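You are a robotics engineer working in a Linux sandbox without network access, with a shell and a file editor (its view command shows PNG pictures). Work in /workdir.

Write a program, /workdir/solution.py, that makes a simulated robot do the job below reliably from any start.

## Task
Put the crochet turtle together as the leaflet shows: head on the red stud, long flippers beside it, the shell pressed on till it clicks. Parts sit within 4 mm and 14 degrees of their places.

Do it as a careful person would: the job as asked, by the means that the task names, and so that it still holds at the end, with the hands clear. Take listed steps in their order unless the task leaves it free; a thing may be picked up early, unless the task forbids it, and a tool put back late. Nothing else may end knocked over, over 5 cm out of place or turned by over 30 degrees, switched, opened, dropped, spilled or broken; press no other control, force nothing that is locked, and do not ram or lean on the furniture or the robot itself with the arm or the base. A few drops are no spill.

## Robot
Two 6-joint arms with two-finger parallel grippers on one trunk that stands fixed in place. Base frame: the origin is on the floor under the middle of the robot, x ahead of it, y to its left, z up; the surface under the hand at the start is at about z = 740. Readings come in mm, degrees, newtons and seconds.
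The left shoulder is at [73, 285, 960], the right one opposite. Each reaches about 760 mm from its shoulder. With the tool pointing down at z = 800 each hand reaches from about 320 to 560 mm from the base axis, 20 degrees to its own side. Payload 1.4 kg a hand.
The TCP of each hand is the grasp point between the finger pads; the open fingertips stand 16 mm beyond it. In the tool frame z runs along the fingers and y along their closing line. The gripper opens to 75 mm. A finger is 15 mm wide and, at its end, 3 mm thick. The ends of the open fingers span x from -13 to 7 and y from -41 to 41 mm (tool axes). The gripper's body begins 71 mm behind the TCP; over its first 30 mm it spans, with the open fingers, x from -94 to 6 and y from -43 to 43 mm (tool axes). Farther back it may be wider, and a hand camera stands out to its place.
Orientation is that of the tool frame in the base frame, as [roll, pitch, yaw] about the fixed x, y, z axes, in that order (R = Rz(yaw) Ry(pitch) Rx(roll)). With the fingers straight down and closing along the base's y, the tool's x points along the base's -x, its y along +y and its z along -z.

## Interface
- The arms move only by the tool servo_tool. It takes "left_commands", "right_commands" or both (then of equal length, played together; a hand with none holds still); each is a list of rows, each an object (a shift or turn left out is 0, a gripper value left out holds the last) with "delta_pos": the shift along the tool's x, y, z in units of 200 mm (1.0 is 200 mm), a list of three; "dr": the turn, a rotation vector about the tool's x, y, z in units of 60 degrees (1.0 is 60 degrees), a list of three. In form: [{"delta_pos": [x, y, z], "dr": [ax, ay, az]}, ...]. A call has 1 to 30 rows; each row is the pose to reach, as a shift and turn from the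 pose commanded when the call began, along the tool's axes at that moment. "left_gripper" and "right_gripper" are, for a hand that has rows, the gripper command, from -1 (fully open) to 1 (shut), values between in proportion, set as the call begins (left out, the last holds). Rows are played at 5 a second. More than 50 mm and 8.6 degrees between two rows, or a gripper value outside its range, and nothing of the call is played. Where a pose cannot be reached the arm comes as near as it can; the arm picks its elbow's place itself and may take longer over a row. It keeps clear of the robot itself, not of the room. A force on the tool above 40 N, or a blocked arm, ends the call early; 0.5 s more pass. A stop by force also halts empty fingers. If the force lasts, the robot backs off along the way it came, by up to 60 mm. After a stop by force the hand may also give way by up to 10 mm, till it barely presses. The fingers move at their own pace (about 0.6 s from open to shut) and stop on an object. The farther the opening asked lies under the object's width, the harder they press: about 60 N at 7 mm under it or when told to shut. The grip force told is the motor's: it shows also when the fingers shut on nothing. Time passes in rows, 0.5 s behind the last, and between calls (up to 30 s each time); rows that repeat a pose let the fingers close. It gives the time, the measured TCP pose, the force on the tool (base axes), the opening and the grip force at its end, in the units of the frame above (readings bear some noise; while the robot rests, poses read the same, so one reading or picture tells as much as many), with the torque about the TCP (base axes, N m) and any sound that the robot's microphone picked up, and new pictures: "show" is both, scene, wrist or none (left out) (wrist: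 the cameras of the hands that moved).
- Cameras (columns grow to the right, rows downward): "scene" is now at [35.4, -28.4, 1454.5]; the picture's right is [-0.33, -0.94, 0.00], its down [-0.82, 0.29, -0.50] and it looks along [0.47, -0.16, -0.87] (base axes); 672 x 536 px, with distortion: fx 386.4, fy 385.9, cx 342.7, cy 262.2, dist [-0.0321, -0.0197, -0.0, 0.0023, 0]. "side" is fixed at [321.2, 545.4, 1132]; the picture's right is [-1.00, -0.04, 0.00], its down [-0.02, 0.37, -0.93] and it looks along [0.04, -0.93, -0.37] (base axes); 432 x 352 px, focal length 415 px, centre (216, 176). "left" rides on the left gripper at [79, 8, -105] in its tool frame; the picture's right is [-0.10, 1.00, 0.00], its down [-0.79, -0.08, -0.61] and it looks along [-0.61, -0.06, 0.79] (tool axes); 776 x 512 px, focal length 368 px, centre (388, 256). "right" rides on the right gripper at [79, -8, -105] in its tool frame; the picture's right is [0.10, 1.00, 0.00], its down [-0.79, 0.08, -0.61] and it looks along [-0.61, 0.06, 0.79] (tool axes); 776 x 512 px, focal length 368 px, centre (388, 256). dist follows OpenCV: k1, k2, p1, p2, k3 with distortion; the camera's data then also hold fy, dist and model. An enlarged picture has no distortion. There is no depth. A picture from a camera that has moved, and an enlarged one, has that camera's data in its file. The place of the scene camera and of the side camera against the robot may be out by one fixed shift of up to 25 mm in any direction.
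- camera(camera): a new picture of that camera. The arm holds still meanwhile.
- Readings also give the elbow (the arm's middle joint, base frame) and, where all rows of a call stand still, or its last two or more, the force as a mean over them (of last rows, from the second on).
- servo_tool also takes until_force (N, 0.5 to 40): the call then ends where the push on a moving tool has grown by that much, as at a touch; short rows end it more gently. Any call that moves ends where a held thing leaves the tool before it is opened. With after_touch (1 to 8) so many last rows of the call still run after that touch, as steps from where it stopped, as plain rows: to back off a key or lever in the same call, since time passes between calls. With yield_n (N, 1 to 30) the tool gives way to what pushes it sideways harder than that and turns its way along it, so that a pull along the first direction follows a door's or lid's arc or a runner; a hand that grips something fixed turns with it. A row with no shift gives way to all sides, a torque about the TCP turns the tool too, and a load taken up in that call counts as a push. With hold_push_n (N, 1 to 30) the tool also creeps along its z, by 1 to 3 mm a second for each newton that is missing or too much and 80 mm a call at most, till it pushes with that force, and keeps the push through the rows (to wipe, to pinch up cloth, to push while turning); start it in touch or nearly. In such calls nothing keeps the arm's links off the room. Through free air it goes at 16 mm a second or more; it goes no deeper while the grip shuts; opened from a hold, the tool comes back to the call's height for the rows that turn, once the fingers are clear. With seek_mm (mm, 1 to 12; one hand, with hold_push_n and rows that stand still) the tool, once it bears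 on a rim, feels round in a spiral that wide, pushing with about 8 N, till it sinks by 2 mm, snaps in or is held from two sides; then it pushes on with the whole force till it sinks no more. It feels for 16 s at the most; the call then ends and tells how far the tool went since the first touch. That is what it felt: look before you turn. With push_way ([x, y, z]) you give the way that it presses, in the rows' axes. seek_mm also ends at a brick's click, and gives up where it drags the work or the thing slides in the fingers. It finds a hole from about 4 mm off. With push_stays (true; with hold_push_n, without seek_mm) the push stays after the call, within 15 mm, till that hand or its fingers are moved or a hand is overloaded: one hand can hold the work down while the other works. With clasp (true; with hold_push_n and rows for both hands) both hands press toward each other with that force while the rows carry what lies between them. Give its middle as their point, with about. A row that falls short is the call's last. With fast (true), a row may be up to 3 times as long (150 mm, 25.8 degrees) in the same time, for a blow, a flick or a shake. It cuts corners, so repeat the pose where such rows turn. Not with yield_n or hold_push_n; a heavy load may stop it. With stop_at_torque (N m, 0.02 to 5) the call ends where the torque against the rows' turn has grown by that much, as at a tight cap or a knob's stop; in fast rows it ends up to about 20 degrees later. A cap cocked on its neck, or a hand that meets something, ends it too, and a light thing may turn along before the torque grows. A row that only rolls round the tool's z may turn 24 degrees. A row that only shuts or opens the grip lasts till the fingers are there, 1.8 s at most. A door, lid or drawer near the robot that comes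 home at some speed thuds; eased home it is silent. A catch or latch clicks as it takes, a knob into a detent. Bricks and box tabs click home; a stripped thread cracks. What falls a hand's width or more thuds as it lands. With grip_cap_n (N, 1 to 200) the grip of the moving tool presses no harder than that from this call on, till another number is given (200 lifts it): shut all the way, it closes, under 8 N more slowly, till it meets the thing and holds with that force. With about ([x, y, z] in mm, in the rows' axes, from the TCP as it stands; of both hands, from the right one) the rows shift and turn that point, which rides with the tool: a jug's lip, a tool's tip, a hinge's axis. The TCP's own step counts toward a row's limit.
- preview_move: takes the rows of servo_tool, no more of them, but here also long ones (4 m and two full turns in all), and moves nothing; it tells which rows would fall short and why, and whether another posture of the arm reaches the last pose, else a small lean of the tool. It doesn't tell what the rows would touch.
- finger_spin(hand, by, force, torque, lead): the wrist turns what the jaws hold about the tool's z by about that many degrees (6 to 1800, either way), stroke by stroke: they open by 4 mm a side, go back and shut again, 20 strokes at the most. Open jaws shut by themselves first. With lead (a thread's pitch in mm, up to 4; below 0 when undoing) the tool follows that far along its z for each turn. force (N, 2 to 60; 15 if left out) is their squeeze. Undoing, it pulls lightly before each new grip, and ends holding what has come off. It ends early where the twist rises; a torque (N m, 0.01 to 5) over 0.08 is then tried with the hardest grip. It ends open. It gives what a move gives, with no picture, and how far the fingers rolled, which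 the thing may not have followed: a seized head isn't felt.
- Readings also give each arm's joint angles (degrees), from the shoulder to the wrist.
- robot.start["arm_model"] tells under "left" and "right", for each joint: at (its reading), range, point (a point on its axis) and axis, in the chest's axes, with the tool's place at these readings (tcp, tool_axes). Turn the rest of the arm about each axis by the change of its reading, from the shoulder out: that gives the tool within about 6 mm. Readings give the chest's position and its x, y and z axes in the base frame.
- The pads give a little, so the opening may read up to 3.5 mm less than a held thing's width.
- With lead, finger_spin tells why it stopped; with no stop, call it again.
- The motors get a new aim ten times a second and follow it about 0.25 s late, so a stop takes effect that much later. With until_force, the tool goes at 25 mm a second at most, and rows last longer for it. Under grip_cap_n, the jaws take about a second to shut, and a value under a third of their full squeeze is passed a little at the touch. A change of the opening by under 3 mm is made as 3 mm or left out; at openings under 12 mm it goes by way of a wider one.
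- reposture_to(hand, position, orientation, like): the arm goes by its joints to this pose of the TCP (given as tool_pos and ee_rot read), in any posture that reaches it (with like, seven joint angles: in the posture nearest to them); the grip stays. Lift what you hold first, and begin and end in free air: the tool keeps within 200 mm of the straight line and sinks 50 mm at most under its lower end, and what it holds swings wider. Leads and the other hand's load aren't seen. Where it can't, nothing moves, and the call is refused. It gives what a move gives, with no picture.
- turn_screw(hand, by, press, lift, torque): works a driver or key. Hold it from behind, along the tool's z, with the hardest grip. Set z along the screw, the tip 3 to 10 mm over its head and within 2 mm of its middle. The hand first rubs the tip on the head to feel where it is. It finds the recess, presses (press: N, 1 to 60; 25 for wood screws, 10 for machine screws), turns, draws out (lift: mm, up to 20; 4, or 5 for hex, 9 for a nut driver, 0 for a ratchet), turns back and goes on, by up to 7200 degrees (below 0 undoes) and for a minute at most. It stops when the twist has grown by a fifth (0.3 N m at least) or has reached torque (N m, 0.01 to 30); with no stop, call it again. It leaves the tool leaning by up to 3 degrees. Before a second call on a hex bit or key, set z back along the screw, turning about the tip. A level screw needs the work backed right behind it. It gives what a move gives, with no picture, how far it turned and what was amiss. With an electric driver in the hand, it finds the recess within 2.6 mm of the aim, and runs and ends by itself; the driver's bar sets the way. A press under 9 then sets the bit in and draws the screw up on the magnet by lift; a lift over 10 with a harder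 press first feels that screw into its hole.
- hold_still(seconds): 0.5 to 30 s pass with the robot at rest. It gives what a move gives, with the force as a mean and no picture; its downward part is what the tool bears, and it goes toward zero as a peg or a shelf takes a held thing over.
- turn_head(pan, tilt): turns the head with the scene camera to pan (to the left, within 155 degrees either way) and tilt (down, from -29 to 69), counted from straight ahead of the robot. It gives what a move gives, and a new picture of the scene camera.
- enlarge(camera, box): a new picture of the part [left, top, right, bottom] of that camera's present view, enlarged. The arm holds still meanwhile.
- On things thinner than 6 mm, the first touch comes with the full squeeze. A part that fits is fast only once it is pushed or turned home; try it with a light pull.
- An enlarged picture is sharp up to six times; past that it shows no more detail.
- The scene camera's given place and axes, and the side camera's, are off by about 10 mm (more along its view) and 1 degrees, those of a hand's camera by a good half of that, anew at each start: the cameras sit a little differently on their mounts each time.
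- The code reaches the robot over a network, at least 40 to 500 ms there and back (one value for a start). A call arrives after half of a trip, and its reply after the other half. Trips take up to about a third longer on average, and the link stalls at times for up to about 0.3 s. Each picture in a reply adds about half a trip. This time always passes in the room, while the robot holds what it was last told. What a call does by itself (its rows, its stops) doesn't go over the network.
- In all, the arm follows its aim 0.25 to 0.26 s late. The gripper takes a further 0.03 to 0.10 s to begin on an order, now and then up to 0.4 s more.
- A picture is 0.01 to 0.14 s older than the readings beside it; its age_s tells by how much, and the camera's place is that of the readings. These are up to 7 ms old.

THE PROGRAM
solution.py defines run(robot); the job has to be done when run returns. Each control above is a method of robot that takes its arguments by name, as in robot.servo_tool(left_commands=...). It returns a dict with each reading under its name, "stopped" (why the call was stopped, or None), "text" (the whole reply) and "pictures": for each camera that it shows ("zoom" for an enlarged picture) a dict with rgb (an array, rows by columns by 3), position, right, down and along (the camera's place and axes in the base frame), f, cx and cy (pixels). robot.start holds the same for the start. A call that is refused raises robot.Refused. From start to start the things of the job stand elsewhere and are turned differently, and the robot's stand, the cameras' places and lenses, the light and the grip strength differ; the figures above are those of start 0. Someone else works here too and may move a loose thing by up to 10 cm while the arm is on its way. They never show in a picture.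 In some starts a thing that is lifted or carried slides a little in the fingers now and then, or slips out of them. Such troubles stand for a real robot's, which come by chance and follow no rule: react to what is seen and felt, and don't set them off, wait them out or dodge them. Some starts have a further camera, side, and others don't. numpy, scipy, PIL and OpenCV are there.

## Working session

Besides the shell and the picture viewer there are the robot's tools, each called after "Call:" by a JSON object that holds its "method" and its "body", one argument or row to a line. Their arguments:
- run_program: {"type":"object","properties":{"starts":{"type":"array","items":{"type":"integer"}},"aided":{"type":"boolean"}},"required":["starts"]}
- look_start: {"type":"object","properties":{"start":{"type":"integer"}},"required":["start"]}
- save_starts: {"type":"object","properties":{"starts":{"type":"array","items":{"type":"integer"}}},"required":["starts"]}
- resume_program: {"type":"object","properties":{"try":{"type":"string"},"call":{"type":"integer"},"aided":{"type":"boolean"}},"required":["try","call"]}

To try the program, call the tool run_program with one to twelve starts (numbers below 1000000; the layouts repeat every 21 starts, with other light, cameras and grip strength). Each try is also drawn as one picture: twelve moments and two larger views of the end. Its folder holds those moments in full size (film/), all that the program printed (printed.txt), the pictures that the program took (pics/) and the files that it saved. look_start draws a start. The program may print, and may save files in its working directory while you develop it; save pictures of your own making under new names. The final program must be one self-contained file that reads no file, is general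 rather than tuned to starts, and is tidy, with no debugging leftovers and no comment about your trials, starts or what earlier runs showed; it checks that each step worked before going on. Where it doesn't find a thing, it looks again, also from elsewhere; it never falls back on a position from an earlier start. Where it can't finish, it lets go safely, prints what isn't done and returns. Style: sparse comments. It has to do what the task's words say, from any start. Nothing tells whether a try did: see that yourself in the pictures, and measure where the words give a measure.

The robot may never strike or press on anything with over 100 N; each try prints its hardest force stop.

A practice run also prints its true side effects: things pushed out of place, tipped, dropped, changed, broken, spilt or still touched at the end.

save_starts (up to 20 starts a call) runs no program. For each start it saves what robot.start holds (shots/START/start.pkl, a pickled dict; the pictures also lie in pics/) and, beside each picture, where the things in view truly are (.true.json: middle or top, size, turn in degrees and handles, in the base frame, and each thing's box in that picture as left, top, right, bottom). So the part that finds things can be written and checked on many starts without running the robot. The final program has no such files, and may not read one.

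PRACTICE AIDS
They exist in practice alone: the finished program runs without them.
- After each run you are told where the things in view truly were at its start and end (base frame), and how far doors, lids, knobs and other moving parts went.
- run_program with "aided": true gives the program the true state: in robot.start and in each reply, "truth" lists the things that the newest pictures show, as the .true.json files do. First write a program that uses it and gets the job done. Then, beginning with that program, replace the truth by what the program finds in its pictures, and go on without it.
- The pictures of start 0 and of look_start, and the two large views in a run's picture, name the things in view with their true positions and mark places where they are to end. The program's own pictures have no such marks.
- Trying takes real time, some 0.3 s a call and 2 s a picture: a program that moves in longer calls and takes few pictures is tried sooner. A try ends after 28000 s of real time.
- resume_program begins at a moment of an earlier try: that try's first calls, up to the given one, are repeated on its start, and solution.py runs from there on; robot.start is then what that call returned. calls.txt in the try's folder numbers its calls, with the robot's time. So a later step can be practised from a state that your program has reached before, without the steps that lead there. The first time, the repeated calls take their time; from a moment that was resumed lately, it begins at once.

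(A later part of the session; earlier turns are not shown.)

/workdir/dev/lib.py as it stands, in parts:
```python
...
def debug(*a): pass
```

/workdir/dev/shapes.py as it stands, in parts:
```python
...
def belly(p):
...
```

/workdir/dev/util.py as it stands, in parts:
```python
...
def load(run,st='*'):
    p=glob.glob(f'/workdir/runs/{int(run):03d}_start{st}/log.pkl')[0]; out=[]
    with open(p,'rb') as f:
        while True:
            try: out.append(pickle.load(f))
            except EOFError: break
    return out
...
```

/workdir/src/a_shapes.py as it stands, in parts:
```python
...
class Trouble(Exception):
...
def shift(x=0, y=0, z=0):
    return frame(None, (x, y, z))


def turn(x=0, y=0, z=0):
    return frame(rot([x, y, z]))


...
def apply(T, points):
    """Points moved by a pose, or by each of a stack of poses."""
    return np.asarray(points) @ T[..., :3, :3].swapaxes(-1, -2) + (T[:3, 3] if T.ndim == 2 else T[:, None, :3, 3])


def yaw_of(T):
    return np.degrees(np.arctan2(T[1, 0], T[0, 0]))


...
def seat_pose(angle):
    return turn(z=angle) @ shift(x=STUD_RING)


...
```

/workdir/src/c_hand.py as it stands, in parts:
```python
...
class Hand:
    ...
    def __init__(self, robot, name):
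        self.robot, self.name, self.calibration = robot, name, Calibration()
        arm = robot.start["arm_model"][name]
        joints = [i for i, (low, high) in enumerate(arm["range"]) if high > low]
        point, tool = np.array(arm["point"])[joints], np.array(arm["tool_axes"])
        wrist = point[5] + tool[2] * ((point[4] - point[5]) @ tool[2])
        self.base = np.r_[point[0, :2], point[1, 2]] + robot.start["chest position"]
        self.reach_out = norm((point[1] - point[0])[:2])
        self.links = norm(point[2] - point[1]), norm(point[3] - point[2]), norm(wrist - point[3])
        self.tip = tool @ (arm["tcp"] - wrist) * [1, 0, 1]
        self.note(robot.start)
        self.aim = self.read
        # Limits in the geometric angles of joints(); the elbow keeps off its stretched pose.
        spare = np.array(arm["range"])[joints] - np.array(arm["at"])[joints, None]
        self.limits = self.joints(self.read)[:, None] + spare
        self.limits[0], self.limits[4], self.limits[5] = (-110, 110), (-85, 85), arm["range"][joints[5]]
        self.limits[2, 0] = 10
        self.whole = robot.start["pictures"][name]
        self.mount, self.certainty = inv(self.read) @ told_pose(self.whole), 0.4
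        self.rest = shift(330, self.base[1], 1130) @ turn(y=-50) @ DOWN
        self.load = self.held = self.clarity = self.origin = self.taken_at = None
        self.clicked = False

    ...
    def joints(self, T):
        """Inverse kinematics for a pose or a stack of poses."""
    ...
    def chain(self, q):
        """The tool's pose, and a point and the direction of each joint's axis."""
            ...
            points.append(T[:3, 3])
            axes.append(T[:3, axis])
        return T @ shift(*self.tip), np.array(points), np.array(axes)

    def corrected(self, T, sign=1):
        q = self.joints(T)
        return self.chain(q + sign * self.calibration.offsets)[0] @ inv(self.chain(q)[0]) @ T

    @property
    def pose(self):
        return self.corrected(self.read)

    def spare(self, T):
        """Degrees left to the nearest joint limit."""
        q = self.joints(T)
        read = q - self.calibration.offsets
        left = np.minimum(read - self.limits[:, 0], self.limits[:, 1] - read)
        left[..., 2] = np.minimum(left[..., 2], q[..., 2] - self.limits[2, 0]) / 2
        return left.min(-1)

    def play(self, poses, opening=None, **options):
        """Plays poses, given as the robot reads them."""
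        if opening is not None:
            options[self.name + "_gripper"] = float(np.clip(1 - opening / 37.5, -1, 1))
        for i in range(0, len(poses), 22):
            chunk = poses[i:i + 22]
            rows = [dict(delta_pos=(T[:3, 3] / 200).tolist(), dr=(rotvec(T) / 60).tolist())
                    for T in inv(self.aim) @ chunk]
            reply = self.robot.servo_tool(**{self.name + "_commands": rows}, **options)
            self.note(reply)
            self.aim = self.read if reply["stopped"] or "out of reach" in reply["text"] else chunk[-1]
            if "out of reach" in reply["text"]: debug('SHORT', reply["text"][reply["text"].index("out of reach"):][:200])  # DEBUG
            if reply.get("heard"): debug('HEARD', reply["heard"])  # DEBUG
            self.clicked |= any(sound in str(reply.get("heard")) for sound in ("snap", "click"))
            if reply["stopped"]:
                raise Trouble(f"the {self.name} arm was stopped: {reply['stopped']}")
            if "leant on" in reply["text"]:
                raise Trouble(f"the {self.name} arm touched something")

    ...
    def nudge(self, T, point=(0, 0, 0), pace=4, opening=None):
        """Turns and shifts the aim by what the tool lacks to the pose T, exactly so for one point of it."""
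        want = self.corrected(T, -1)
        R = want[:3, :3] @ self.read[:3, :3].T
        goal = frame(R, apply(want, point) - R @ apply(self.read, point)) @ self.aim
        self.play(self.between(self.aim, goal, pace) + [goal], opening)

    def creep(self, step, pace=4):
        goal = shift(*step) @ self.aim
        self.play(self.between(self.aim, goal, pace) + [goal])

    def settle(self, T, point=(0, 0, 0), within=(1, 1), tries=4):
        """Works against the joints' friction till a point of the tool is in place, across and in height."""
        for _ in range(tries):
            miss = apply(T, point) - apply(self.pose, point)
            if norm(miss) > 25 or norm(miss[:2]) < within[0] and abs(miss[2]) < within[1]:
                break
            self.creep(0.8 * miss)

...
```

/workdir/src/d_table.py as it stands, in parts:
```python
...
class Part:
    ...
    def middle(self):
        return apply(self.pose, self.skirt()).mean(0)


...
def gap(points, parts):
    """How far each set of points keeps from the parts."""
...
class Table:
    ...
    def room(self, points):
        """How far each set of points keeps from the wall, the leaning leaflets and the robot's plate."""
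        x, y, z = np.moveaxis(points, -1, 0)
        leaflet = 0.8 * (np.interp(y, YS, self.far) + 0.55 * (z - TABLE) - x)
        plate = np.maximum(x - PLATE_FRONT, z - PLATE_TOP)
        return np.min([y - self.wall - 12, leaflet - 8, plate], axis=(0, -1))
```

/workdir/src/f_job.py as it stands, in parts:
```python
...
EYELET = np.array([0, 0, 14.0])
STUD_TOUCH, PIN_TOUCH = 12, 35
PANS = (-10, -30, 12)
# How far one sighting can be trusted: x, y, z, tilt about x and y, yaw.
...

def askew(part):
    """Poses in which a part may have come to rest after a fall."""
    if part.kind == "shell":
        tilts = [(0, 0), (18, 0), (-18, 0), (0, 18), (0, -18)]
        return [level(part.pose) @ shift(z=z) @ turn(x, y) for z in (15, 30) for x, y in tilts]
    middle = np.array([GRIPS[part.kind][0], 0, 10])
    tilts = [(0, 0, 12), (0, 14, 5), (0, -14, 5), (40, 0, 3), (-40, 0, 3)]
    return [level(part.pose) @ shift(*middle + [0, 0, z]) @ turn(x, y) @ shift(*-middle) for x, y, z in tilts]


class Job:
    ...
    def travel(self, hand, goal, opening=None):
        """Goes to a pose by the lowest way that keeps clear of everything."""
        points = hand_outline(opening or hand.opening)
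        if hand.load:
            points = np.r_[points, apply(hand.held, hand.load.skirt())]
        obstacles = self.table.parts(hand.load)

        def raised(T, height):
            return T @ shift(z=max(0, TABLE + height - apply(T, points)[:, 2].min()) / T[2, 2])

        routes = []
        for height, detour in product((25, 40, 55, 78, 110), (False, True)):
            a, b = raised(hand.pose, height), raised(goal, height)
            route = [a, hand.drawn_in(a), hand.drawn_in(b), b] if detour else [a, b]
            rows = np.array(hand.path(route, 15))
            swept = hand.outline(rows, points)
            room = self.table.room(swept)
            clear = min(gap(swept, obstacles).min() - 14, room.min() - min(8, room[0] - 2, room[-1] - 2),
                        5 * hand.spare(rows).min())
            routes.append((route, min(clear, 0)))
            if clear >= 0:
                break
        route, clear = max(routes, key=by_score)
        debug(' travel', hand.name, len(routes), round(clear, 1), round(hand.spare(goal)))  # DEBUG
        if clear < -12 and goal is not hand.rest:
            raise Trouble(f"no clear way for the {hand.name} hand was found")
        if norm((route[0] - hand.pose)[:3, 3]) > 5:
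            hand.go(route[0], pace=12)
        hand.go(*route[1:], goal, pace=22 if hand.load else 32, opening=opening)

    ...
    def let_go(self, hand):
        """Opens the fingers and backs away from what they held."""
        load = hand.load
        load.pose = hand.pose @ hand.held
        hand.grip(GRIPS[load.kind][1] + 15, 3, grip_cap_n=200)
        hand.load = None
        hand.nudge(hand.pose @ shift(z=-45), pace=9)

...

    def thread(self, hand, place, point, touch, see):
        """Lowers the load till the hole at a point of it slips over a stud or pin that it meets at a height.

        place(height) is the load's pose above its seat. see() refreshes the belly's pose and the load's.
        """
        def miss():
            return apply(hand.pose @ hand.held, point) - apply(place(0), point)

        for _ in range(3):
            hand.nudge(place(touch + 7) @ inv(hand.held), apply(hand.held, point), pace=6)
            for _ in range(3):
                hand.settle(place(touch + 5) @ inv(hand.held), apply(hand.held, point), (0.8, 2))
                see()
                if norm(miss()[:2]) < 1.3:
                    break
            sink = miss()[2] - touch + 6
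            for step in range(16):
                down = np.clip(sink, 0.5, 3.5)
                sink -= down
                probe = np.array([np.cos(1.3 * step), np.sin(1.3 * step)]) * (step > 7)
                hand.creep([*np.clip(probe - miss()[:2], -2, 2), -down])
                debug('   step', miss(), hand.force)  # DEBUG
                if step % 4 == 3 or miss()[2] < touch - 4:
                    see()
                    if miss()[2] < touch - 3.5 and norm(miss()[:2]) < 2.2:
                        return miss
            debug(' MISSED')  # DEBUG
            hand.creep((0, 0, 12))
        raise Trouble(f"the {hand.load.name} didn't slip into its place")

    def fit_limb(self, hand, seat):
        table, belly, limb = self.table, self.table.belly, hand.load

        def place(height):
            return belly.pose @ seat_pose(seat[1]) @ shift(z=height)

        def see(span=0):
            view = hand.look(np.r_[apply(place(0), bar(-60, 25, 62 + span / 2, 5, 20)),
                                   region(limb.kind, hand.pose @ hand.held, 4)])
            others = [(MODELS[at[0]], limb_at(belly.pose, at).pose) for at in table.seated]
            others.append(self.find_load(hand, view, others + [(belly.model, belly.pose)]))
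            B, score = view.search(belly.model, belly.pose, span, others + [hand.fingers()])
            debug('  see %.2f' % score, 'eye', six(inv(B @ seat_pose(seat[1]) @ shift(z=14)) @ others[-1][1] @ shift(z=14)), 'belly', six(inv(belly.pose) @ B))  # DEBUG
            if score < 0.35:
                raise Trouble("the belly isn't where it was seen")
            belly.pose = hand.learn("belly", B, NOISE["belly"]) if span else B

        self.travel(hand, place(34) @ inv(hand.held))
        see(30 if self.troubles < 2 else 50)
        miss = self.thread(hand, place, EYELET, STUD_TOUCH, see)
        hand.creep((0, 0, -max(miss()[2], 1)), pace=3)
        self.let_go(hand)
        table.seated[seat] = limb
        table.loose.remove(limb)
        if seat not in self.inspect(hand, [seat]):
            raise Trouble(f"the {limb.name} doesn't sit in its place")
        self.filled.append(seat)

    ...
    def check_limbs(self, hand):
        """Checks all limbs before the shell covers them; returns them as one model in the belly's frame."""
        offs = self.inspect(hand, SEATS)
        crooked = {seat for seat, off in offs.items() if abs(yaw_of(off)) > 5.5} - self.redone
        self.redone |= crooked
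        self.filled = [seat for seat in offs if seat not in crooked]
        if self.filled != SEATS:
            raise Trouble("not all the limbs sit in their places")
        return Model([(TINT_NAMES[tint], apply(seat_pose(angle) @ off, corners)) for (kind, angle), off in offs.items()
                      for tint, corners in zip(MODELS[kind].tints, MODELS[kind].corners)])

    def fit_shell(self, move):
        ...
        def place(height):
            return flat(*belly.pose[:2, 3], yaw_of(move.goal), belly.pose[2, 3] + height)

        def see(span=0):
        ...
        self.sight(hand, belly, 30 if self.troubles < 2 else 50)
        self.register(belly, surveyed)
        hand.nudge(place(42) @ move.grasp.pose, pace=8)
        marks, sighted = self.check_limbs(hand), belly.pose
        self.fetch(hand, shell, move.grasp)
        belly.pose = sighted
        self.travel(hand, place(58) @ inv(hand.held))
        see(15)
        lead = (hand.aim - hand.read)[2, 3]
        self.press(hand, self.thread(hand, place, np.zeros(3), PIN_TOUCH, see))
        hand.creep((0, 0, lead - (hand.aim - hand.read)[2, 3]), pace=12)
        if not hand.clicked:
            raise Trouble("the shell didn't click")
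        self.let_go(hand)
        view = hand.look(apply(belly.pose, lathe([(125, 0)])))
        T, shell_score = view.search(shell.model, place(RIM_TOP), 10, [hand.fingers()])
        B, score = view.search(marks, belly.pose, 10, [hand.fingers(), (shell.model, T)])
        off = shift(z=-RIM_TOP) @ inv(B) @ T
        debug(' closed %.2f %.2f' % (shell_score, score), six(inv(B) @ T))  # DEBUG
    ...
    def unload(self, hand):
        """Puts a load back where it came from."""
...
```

```bash
cd /workdir && cp -r src dev/src_v2 && cat dev/ed.py && python - <<'E'
exec(open('dev/ed.py').read())
import re
p='src/f_job.py'; s=open(p).read()
a=s.index('    def thread('); b=s.index('    def fit_limb(')
s=s[:a]+'''    def thread(self, hand, place, point, touch, see):
        """Lowers the load till the hole at a point of it slips over a stud or pin that it meets at a height.

        place(height) is the load's pose above its seat. see() refreshes the belly's pose and the load's.
        Steering a load that rests on the stud would drag the belly, so it is lifted for another try.
        """
        def miss():
            return apply(hand.pose @ hand.held, point) - apply(place(0), point)

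        def hover(height):
            return shift(*probe) @ place(touch + height) @ inv(hand.held), apply(hand.held, point)

        for attempt in range(8):
            probe = (attempt > 2) * apply(turn(z=137 * attempt), (1, 0, 0))
            hand.nudge(*hover(10), pace=6)
            for _ in range(3):
                hand.settle(*hover(7.5), (0.9, 2))
                see()
                if norm((miss() - probe)[:2]) < 1.5:
                    break
            lead = hand.lead
            for _ in range(14):
                x, y, z = miss() - probe
                down = 0.5 if touch < z < touch + 6 and np.hypot(x, y) > 1 else 2.8
                hand.creep((-np.clip(x, -2, 2), -np.clip(y, -2, 2), -down))
                see()
                debug('   step', miss(), hand.lead - lead, hand.force)  # DEBUG
                depth = touch - miss()[2]
                if depth > 4.3 and norm(miss()[:2]) < 5:
                    return miss
                if norm((hand.lead - lead) / (5, 5, 9.5)) > (1.5 if depth > 2.5 else 1):
                    break
            debug(' MISSED')  # DEBUG
            hand.creep(lead - hand.lead + (0, 0, 15))
        raise Trouble(f"the {hand.load.name} didn't slip into its place")

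'''+s[b:]
s=s.replace('''STUD_TOUCH, PIN_TOUCH = 12, 35
''','''STUD_TOUCH, PIN_TOUCH = 13, 35.5
# From close by, a held limb seems to lie this much nearer to the belly's middle than it does.
PARALLAX = 1.0
''')
s=s.replace("return belly.pose @ seat_pose(seat[1]) @ shift(z=height)","return belly.pose @ seat_pose(seat[1]) @ shift(-PARALLAX, 0, height)")
s=s.replace('''        lead = (hand.aim - hand.read)[2, 3]
''','''        lead = hand.lead
''').replace("hand.creep((0, 0, lead - (hand.aim - hand.read)[2, 3]), pace=12)","hand.creep((lead - hand.lead) * (0, 0, 1), pace=12)")
s=s.replace('''        crooked = {seat for seat, off in offs.items() if abs(yaw_of(off)) > 5.5} - self.redone
''','''        crooked = {seat for seat, off in offs.items() if strayed(seat[0], off) > 3.6} - self.redone
''')
s=s.replace('''def askew(part):''','''def strayed(kind, off):
    """How far a limb's middle has moved sideways when it is off its place by a pose."""
    return abs(apply(off, Part(kind, np.eye(4)).middle())[1])


def askew(part):''')
s=s.replace('''            room = self.table.room(swept)
            clear = min(gap(swept, obstacles).min() - 14, room.min() - min(8, room[0] - 2, room[-1] - 2),
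                        5 * hand.spare(rows).min())
''','''            room, spare = self.table.room(swept), hand.spare(rows)
            clear = min(gap(swept, obstacles).min() - 14, room.min() - min(8, room[0] - 2, room[-1] - 2),
                        5 * (spare.min() - min(0, spare[0], spare[-1])))
''')
s=s.replace('''                if hand.load:
                    self.unload(hand) if attempt < 2 else self.let_go(hand)
''','''                if hand.load and attempt < 2:
                    self.unload(hand)
                elif hand.load:
                    self.let_go(hand)
''')
open(p,'w').write(s)
p='src/c_hand.py'; s=open(p).read()
s=s.replace("self.limits[2, 0] = 10","self.limits[2, 0] = 19")
s=s.replace("q[..., 2] - self.limits[2, 0]) / 2","q[..., 2] - self.limits[2, 0]) / 1.4")
s=s.replace('''    def spare(self, T):''','''    @property
    def lead(self):
        """How far the aim runs ahead of the soft arm."""
        return (self.aim - self.read)[:3, 3]

    def within_reach(self, T):
        q = self.joints(T)
        return self.chain(q + (8 - q[2]) * np.array([0, -0.5, 1, -0.5, 0, 0]))[0] if q[2] < 8 else T

    def spare(self, T):''')
s=s.replace("chunk = poses[i:i + 22]","chunk = [self.within_reach(T) for T in poses[i:i + 22]]")
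open(p,'w').write(s)
E
./build.sh; cat dev/t_plan.py; python - <<'E'
exec(open('/workdir/dev/lib.py').read())
for k in ('head','long','short','tail'): print(k, Part(k,np.eye(4)).middle())
E
```

```text
def sub(path,*pairs):
    s=open(path).read()
    for a,b in pairs:
        assert s.count(a)==1,(path,a,s.count(a))
        s=s.replace(a,b)
    open(path,'w').write(s)
def cut(path,a,b,new):
    s=open(path).read(); i=s.index(a); j=s.index(b,i); open(path,'w').write(s[:i]+new+s[j:])
1412 solution.py
__name__='x'
exec(open('/workdir/dev/plot.py').read())
import time,types
TB=pickle.load(open('dev/tables.pkl','rb'))
S=load(10,33)[0][3]; S=dict(S); S['pictures']={c:pic(S,c) for c in S['pictures']}
rb=types.SimpleNamespace(start=S); H=[Hand(rb,n) for n in('left','right')]
ims=[]; im=None
for st in ([int(a) for a in sys.argv[1:]] or TB):
    d=TB[st]; t=Table.__new__(Table); t.near,t.wall,t.far=d['near'],d['wall'],d['far']
    P=[Part(k,T) for k,T in d['TH']]; t.belly=[p for p in P if p.kind=='belly'][0]; t.shell=[p for p in P if p.kind=='shell'][0]
    t.loose=[p for p in P if p.kind not in('belly','shell')]; t.seated={}; line=''; t0=time.time()
    for n in range(25):
        t.wood=gap(GRID[...,None,:],t.parts())>0
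        try: m=Planner(t,H,Counter()).next_move()
        except Trouble as e: line+=' !!'+str(e); break
        lean='' if not m.grasp.cost else str(m.grasp.key[2:])
        line+=' %s:%s%s%s'%(m.hand.name[0],m.part.kind[:3].upper() if m.seat else m.part.kind[:3],'r' if m.grasp.key[1]==180 and m.part in t.loose else '',lean)
        if m.seat=='shell': break
        if m.part in t.seated.values(): t.seated={s:l for s,l in t.seated.items() if l is not m.part}; t.loose.append(m.part)
        if m.seat: t.loose.remove(m.part); t.seated[m.seat]=limb_at(t.belly.pose,m.seat)
        else:
            m.part.pose=m.goal
            if m.part is t.belly: t.seated={s:limb_at(m.goal,s) for s in t.seated}; im=plot(t.near,t.wall,t.far,t.parts()+[limb_at(m.goal,s) for s in SEATS],st); line+=str(np.r_[m.goal[:2,3],yaw_of(m.goal)].round())
    ims.append(im)
    print(st,n+1,'%.0fs'%(time.time()-t0),line,flush=True)

head [31. -0.  0.]
long [38.6  0.   0. ]
short [27.3 -0.   0. ]
tail [30.3  0.   0. ]
```

```bash
cd /workdir && export OMP_NUM_THREADS=1 OPENBLAS_NUM_THREADS=1; time python dev/t_plan.py 2>&1 | cut -c1-260
```

```text
21 12 22s  l:tair(-15, 0) r:lon r:bel[384.  20.  80.] r:hear(-15, 0) l:HEA r:LON r:lonr(-15, 0) l:LON l:SHO r:SHO l:TAI r:SHE
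22 10 14s  r:shor r:bel[ 382. -120.  -40.] r:HEA r:LON r:LON r:SHO l:SHO l:tai(15, -12) r:TAI r:SHE
23 12 17s  r:shor l:bel[396.  40.  80.] r:hear(-15, 0) l:HEA r:LON l:LON l:SHO l:sho r:SHO l:tai(-30, 0) l:TAI r:SHE
24 12 15s  r:bel[ 378. -120.  -32.] r:hear r:HEA l:lonr r:LON r:lonr r:LON r:SHO l:SHO l:tair r:TAI r:SHE
25 10 12s  r:bel[ 392. -160.  -48.] r:HEA r:LON r:LON r:SHO l:shor l:SHO l:tair(0, -12) r:TAI r:SHE
26 12 19s  l:shor r:bel[394.  40.  80.] l:hear l:HEA r:LON l:LON l:SHO l:sho r:SHO l:tair l:TAI r:SHE
27 11 17s  l:bel[378. 160.  48.] r:hea l:HEA l:LON r:lonr l:LON r:SHO l:SHO l:TAI r:she l:SHE
28 13 22s  r:bel[382.  40.  80.] r:hea(-30, 0) l:HEA r:LON l:lon(15, 0) l:LON l:sho(15, 0) l:SHO r:SHO r:tair(-30, 0) l:TAI r:she(-30, 0) r:SHE
29 12 20s  r:hear r:tair r:bel(-15, 0)[ 382. -140.  -40.] r:HEA r:LON r:lonr(15, 0) r:LON r:SHO l:sho(-15, 0) l:SHO r:TAI r:SHE
30 13 21s  r:lonr r:bel[394.  40.  80.] r:hea l:HEA r:LON r:lonr l:LON l:SHO l:sho r:SHO r:tair l:TAI r:SHE
31 11 16s  l:shor r:bel[ 378.   20. -104.] r:hear(-15, 0) l:HEA r:LON r:lonr l:LON l:SHO r:SHO l:TAI r:SHE
32 13 17s  r:bel[ 374. -120.  -32.] r:lon r:hea(0, -12) r:HEA r:LON r:LON l:shor r:SHO l:shor(30, 0) l:SHO l:tair r:TAI r:SHE
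33 11 12s  l:bel[386. -40. -80.] r:HEA r:LON l:LON l:shor l:SHO l:shor r:SHO l:tai r:TAI r:SHE
34 10 14s  r:tai l:bel[382. -20. 104.] r:HEA r:LON l:LON l:SHO r:shor r:SHO r:TAI r:SHE
35 10 14s  r:sho r:bel[ 384. -120.  -32.] r:hear r:HEA r:LON r:LON r:SHO l:SHO r:TAI r:SHE
36 11 17s  l:sho r:bel[392. -40. -80.] r:HEA r:LON l:LON l:SHO l:shor r:SHO l:tair(15, 0) r:TAI r:SHE
37 13 16s  l:bel[370. -40. -80.] r:hear r:HEA l:lonr r:LON r:lonr l:LON l:SHO l:sho r:SHO r:tai(0, 12) r:TAI r:SHE
38 12 21s  r:sho r:bel(15, 0)[ 382. -100.  144.] r:HEA l:lonr l:LON r:LON r:SHO r:SHO l:tai(-15, 0) r:TAI r:she(-15, 0) r:SHE
39 11 18s  r:tai r:bel[ 382. -160.  128.] r:HEA l:LON r:LON l:sho(-30, -12) r:SHO r:shor r:SHO r:TAI r:SHE
40 13 21s  r:lonr r:bel(-30, 0)[388. -40. -80.] r:HEA r:LON r:lonr(-15, 0) l:LON l:sho(15, 0) l:SHO r:shor r:SHO l:tair r:TAI r:SHE
real	5m46.061s
user	5m27.956s
sys	0m10.390s
```

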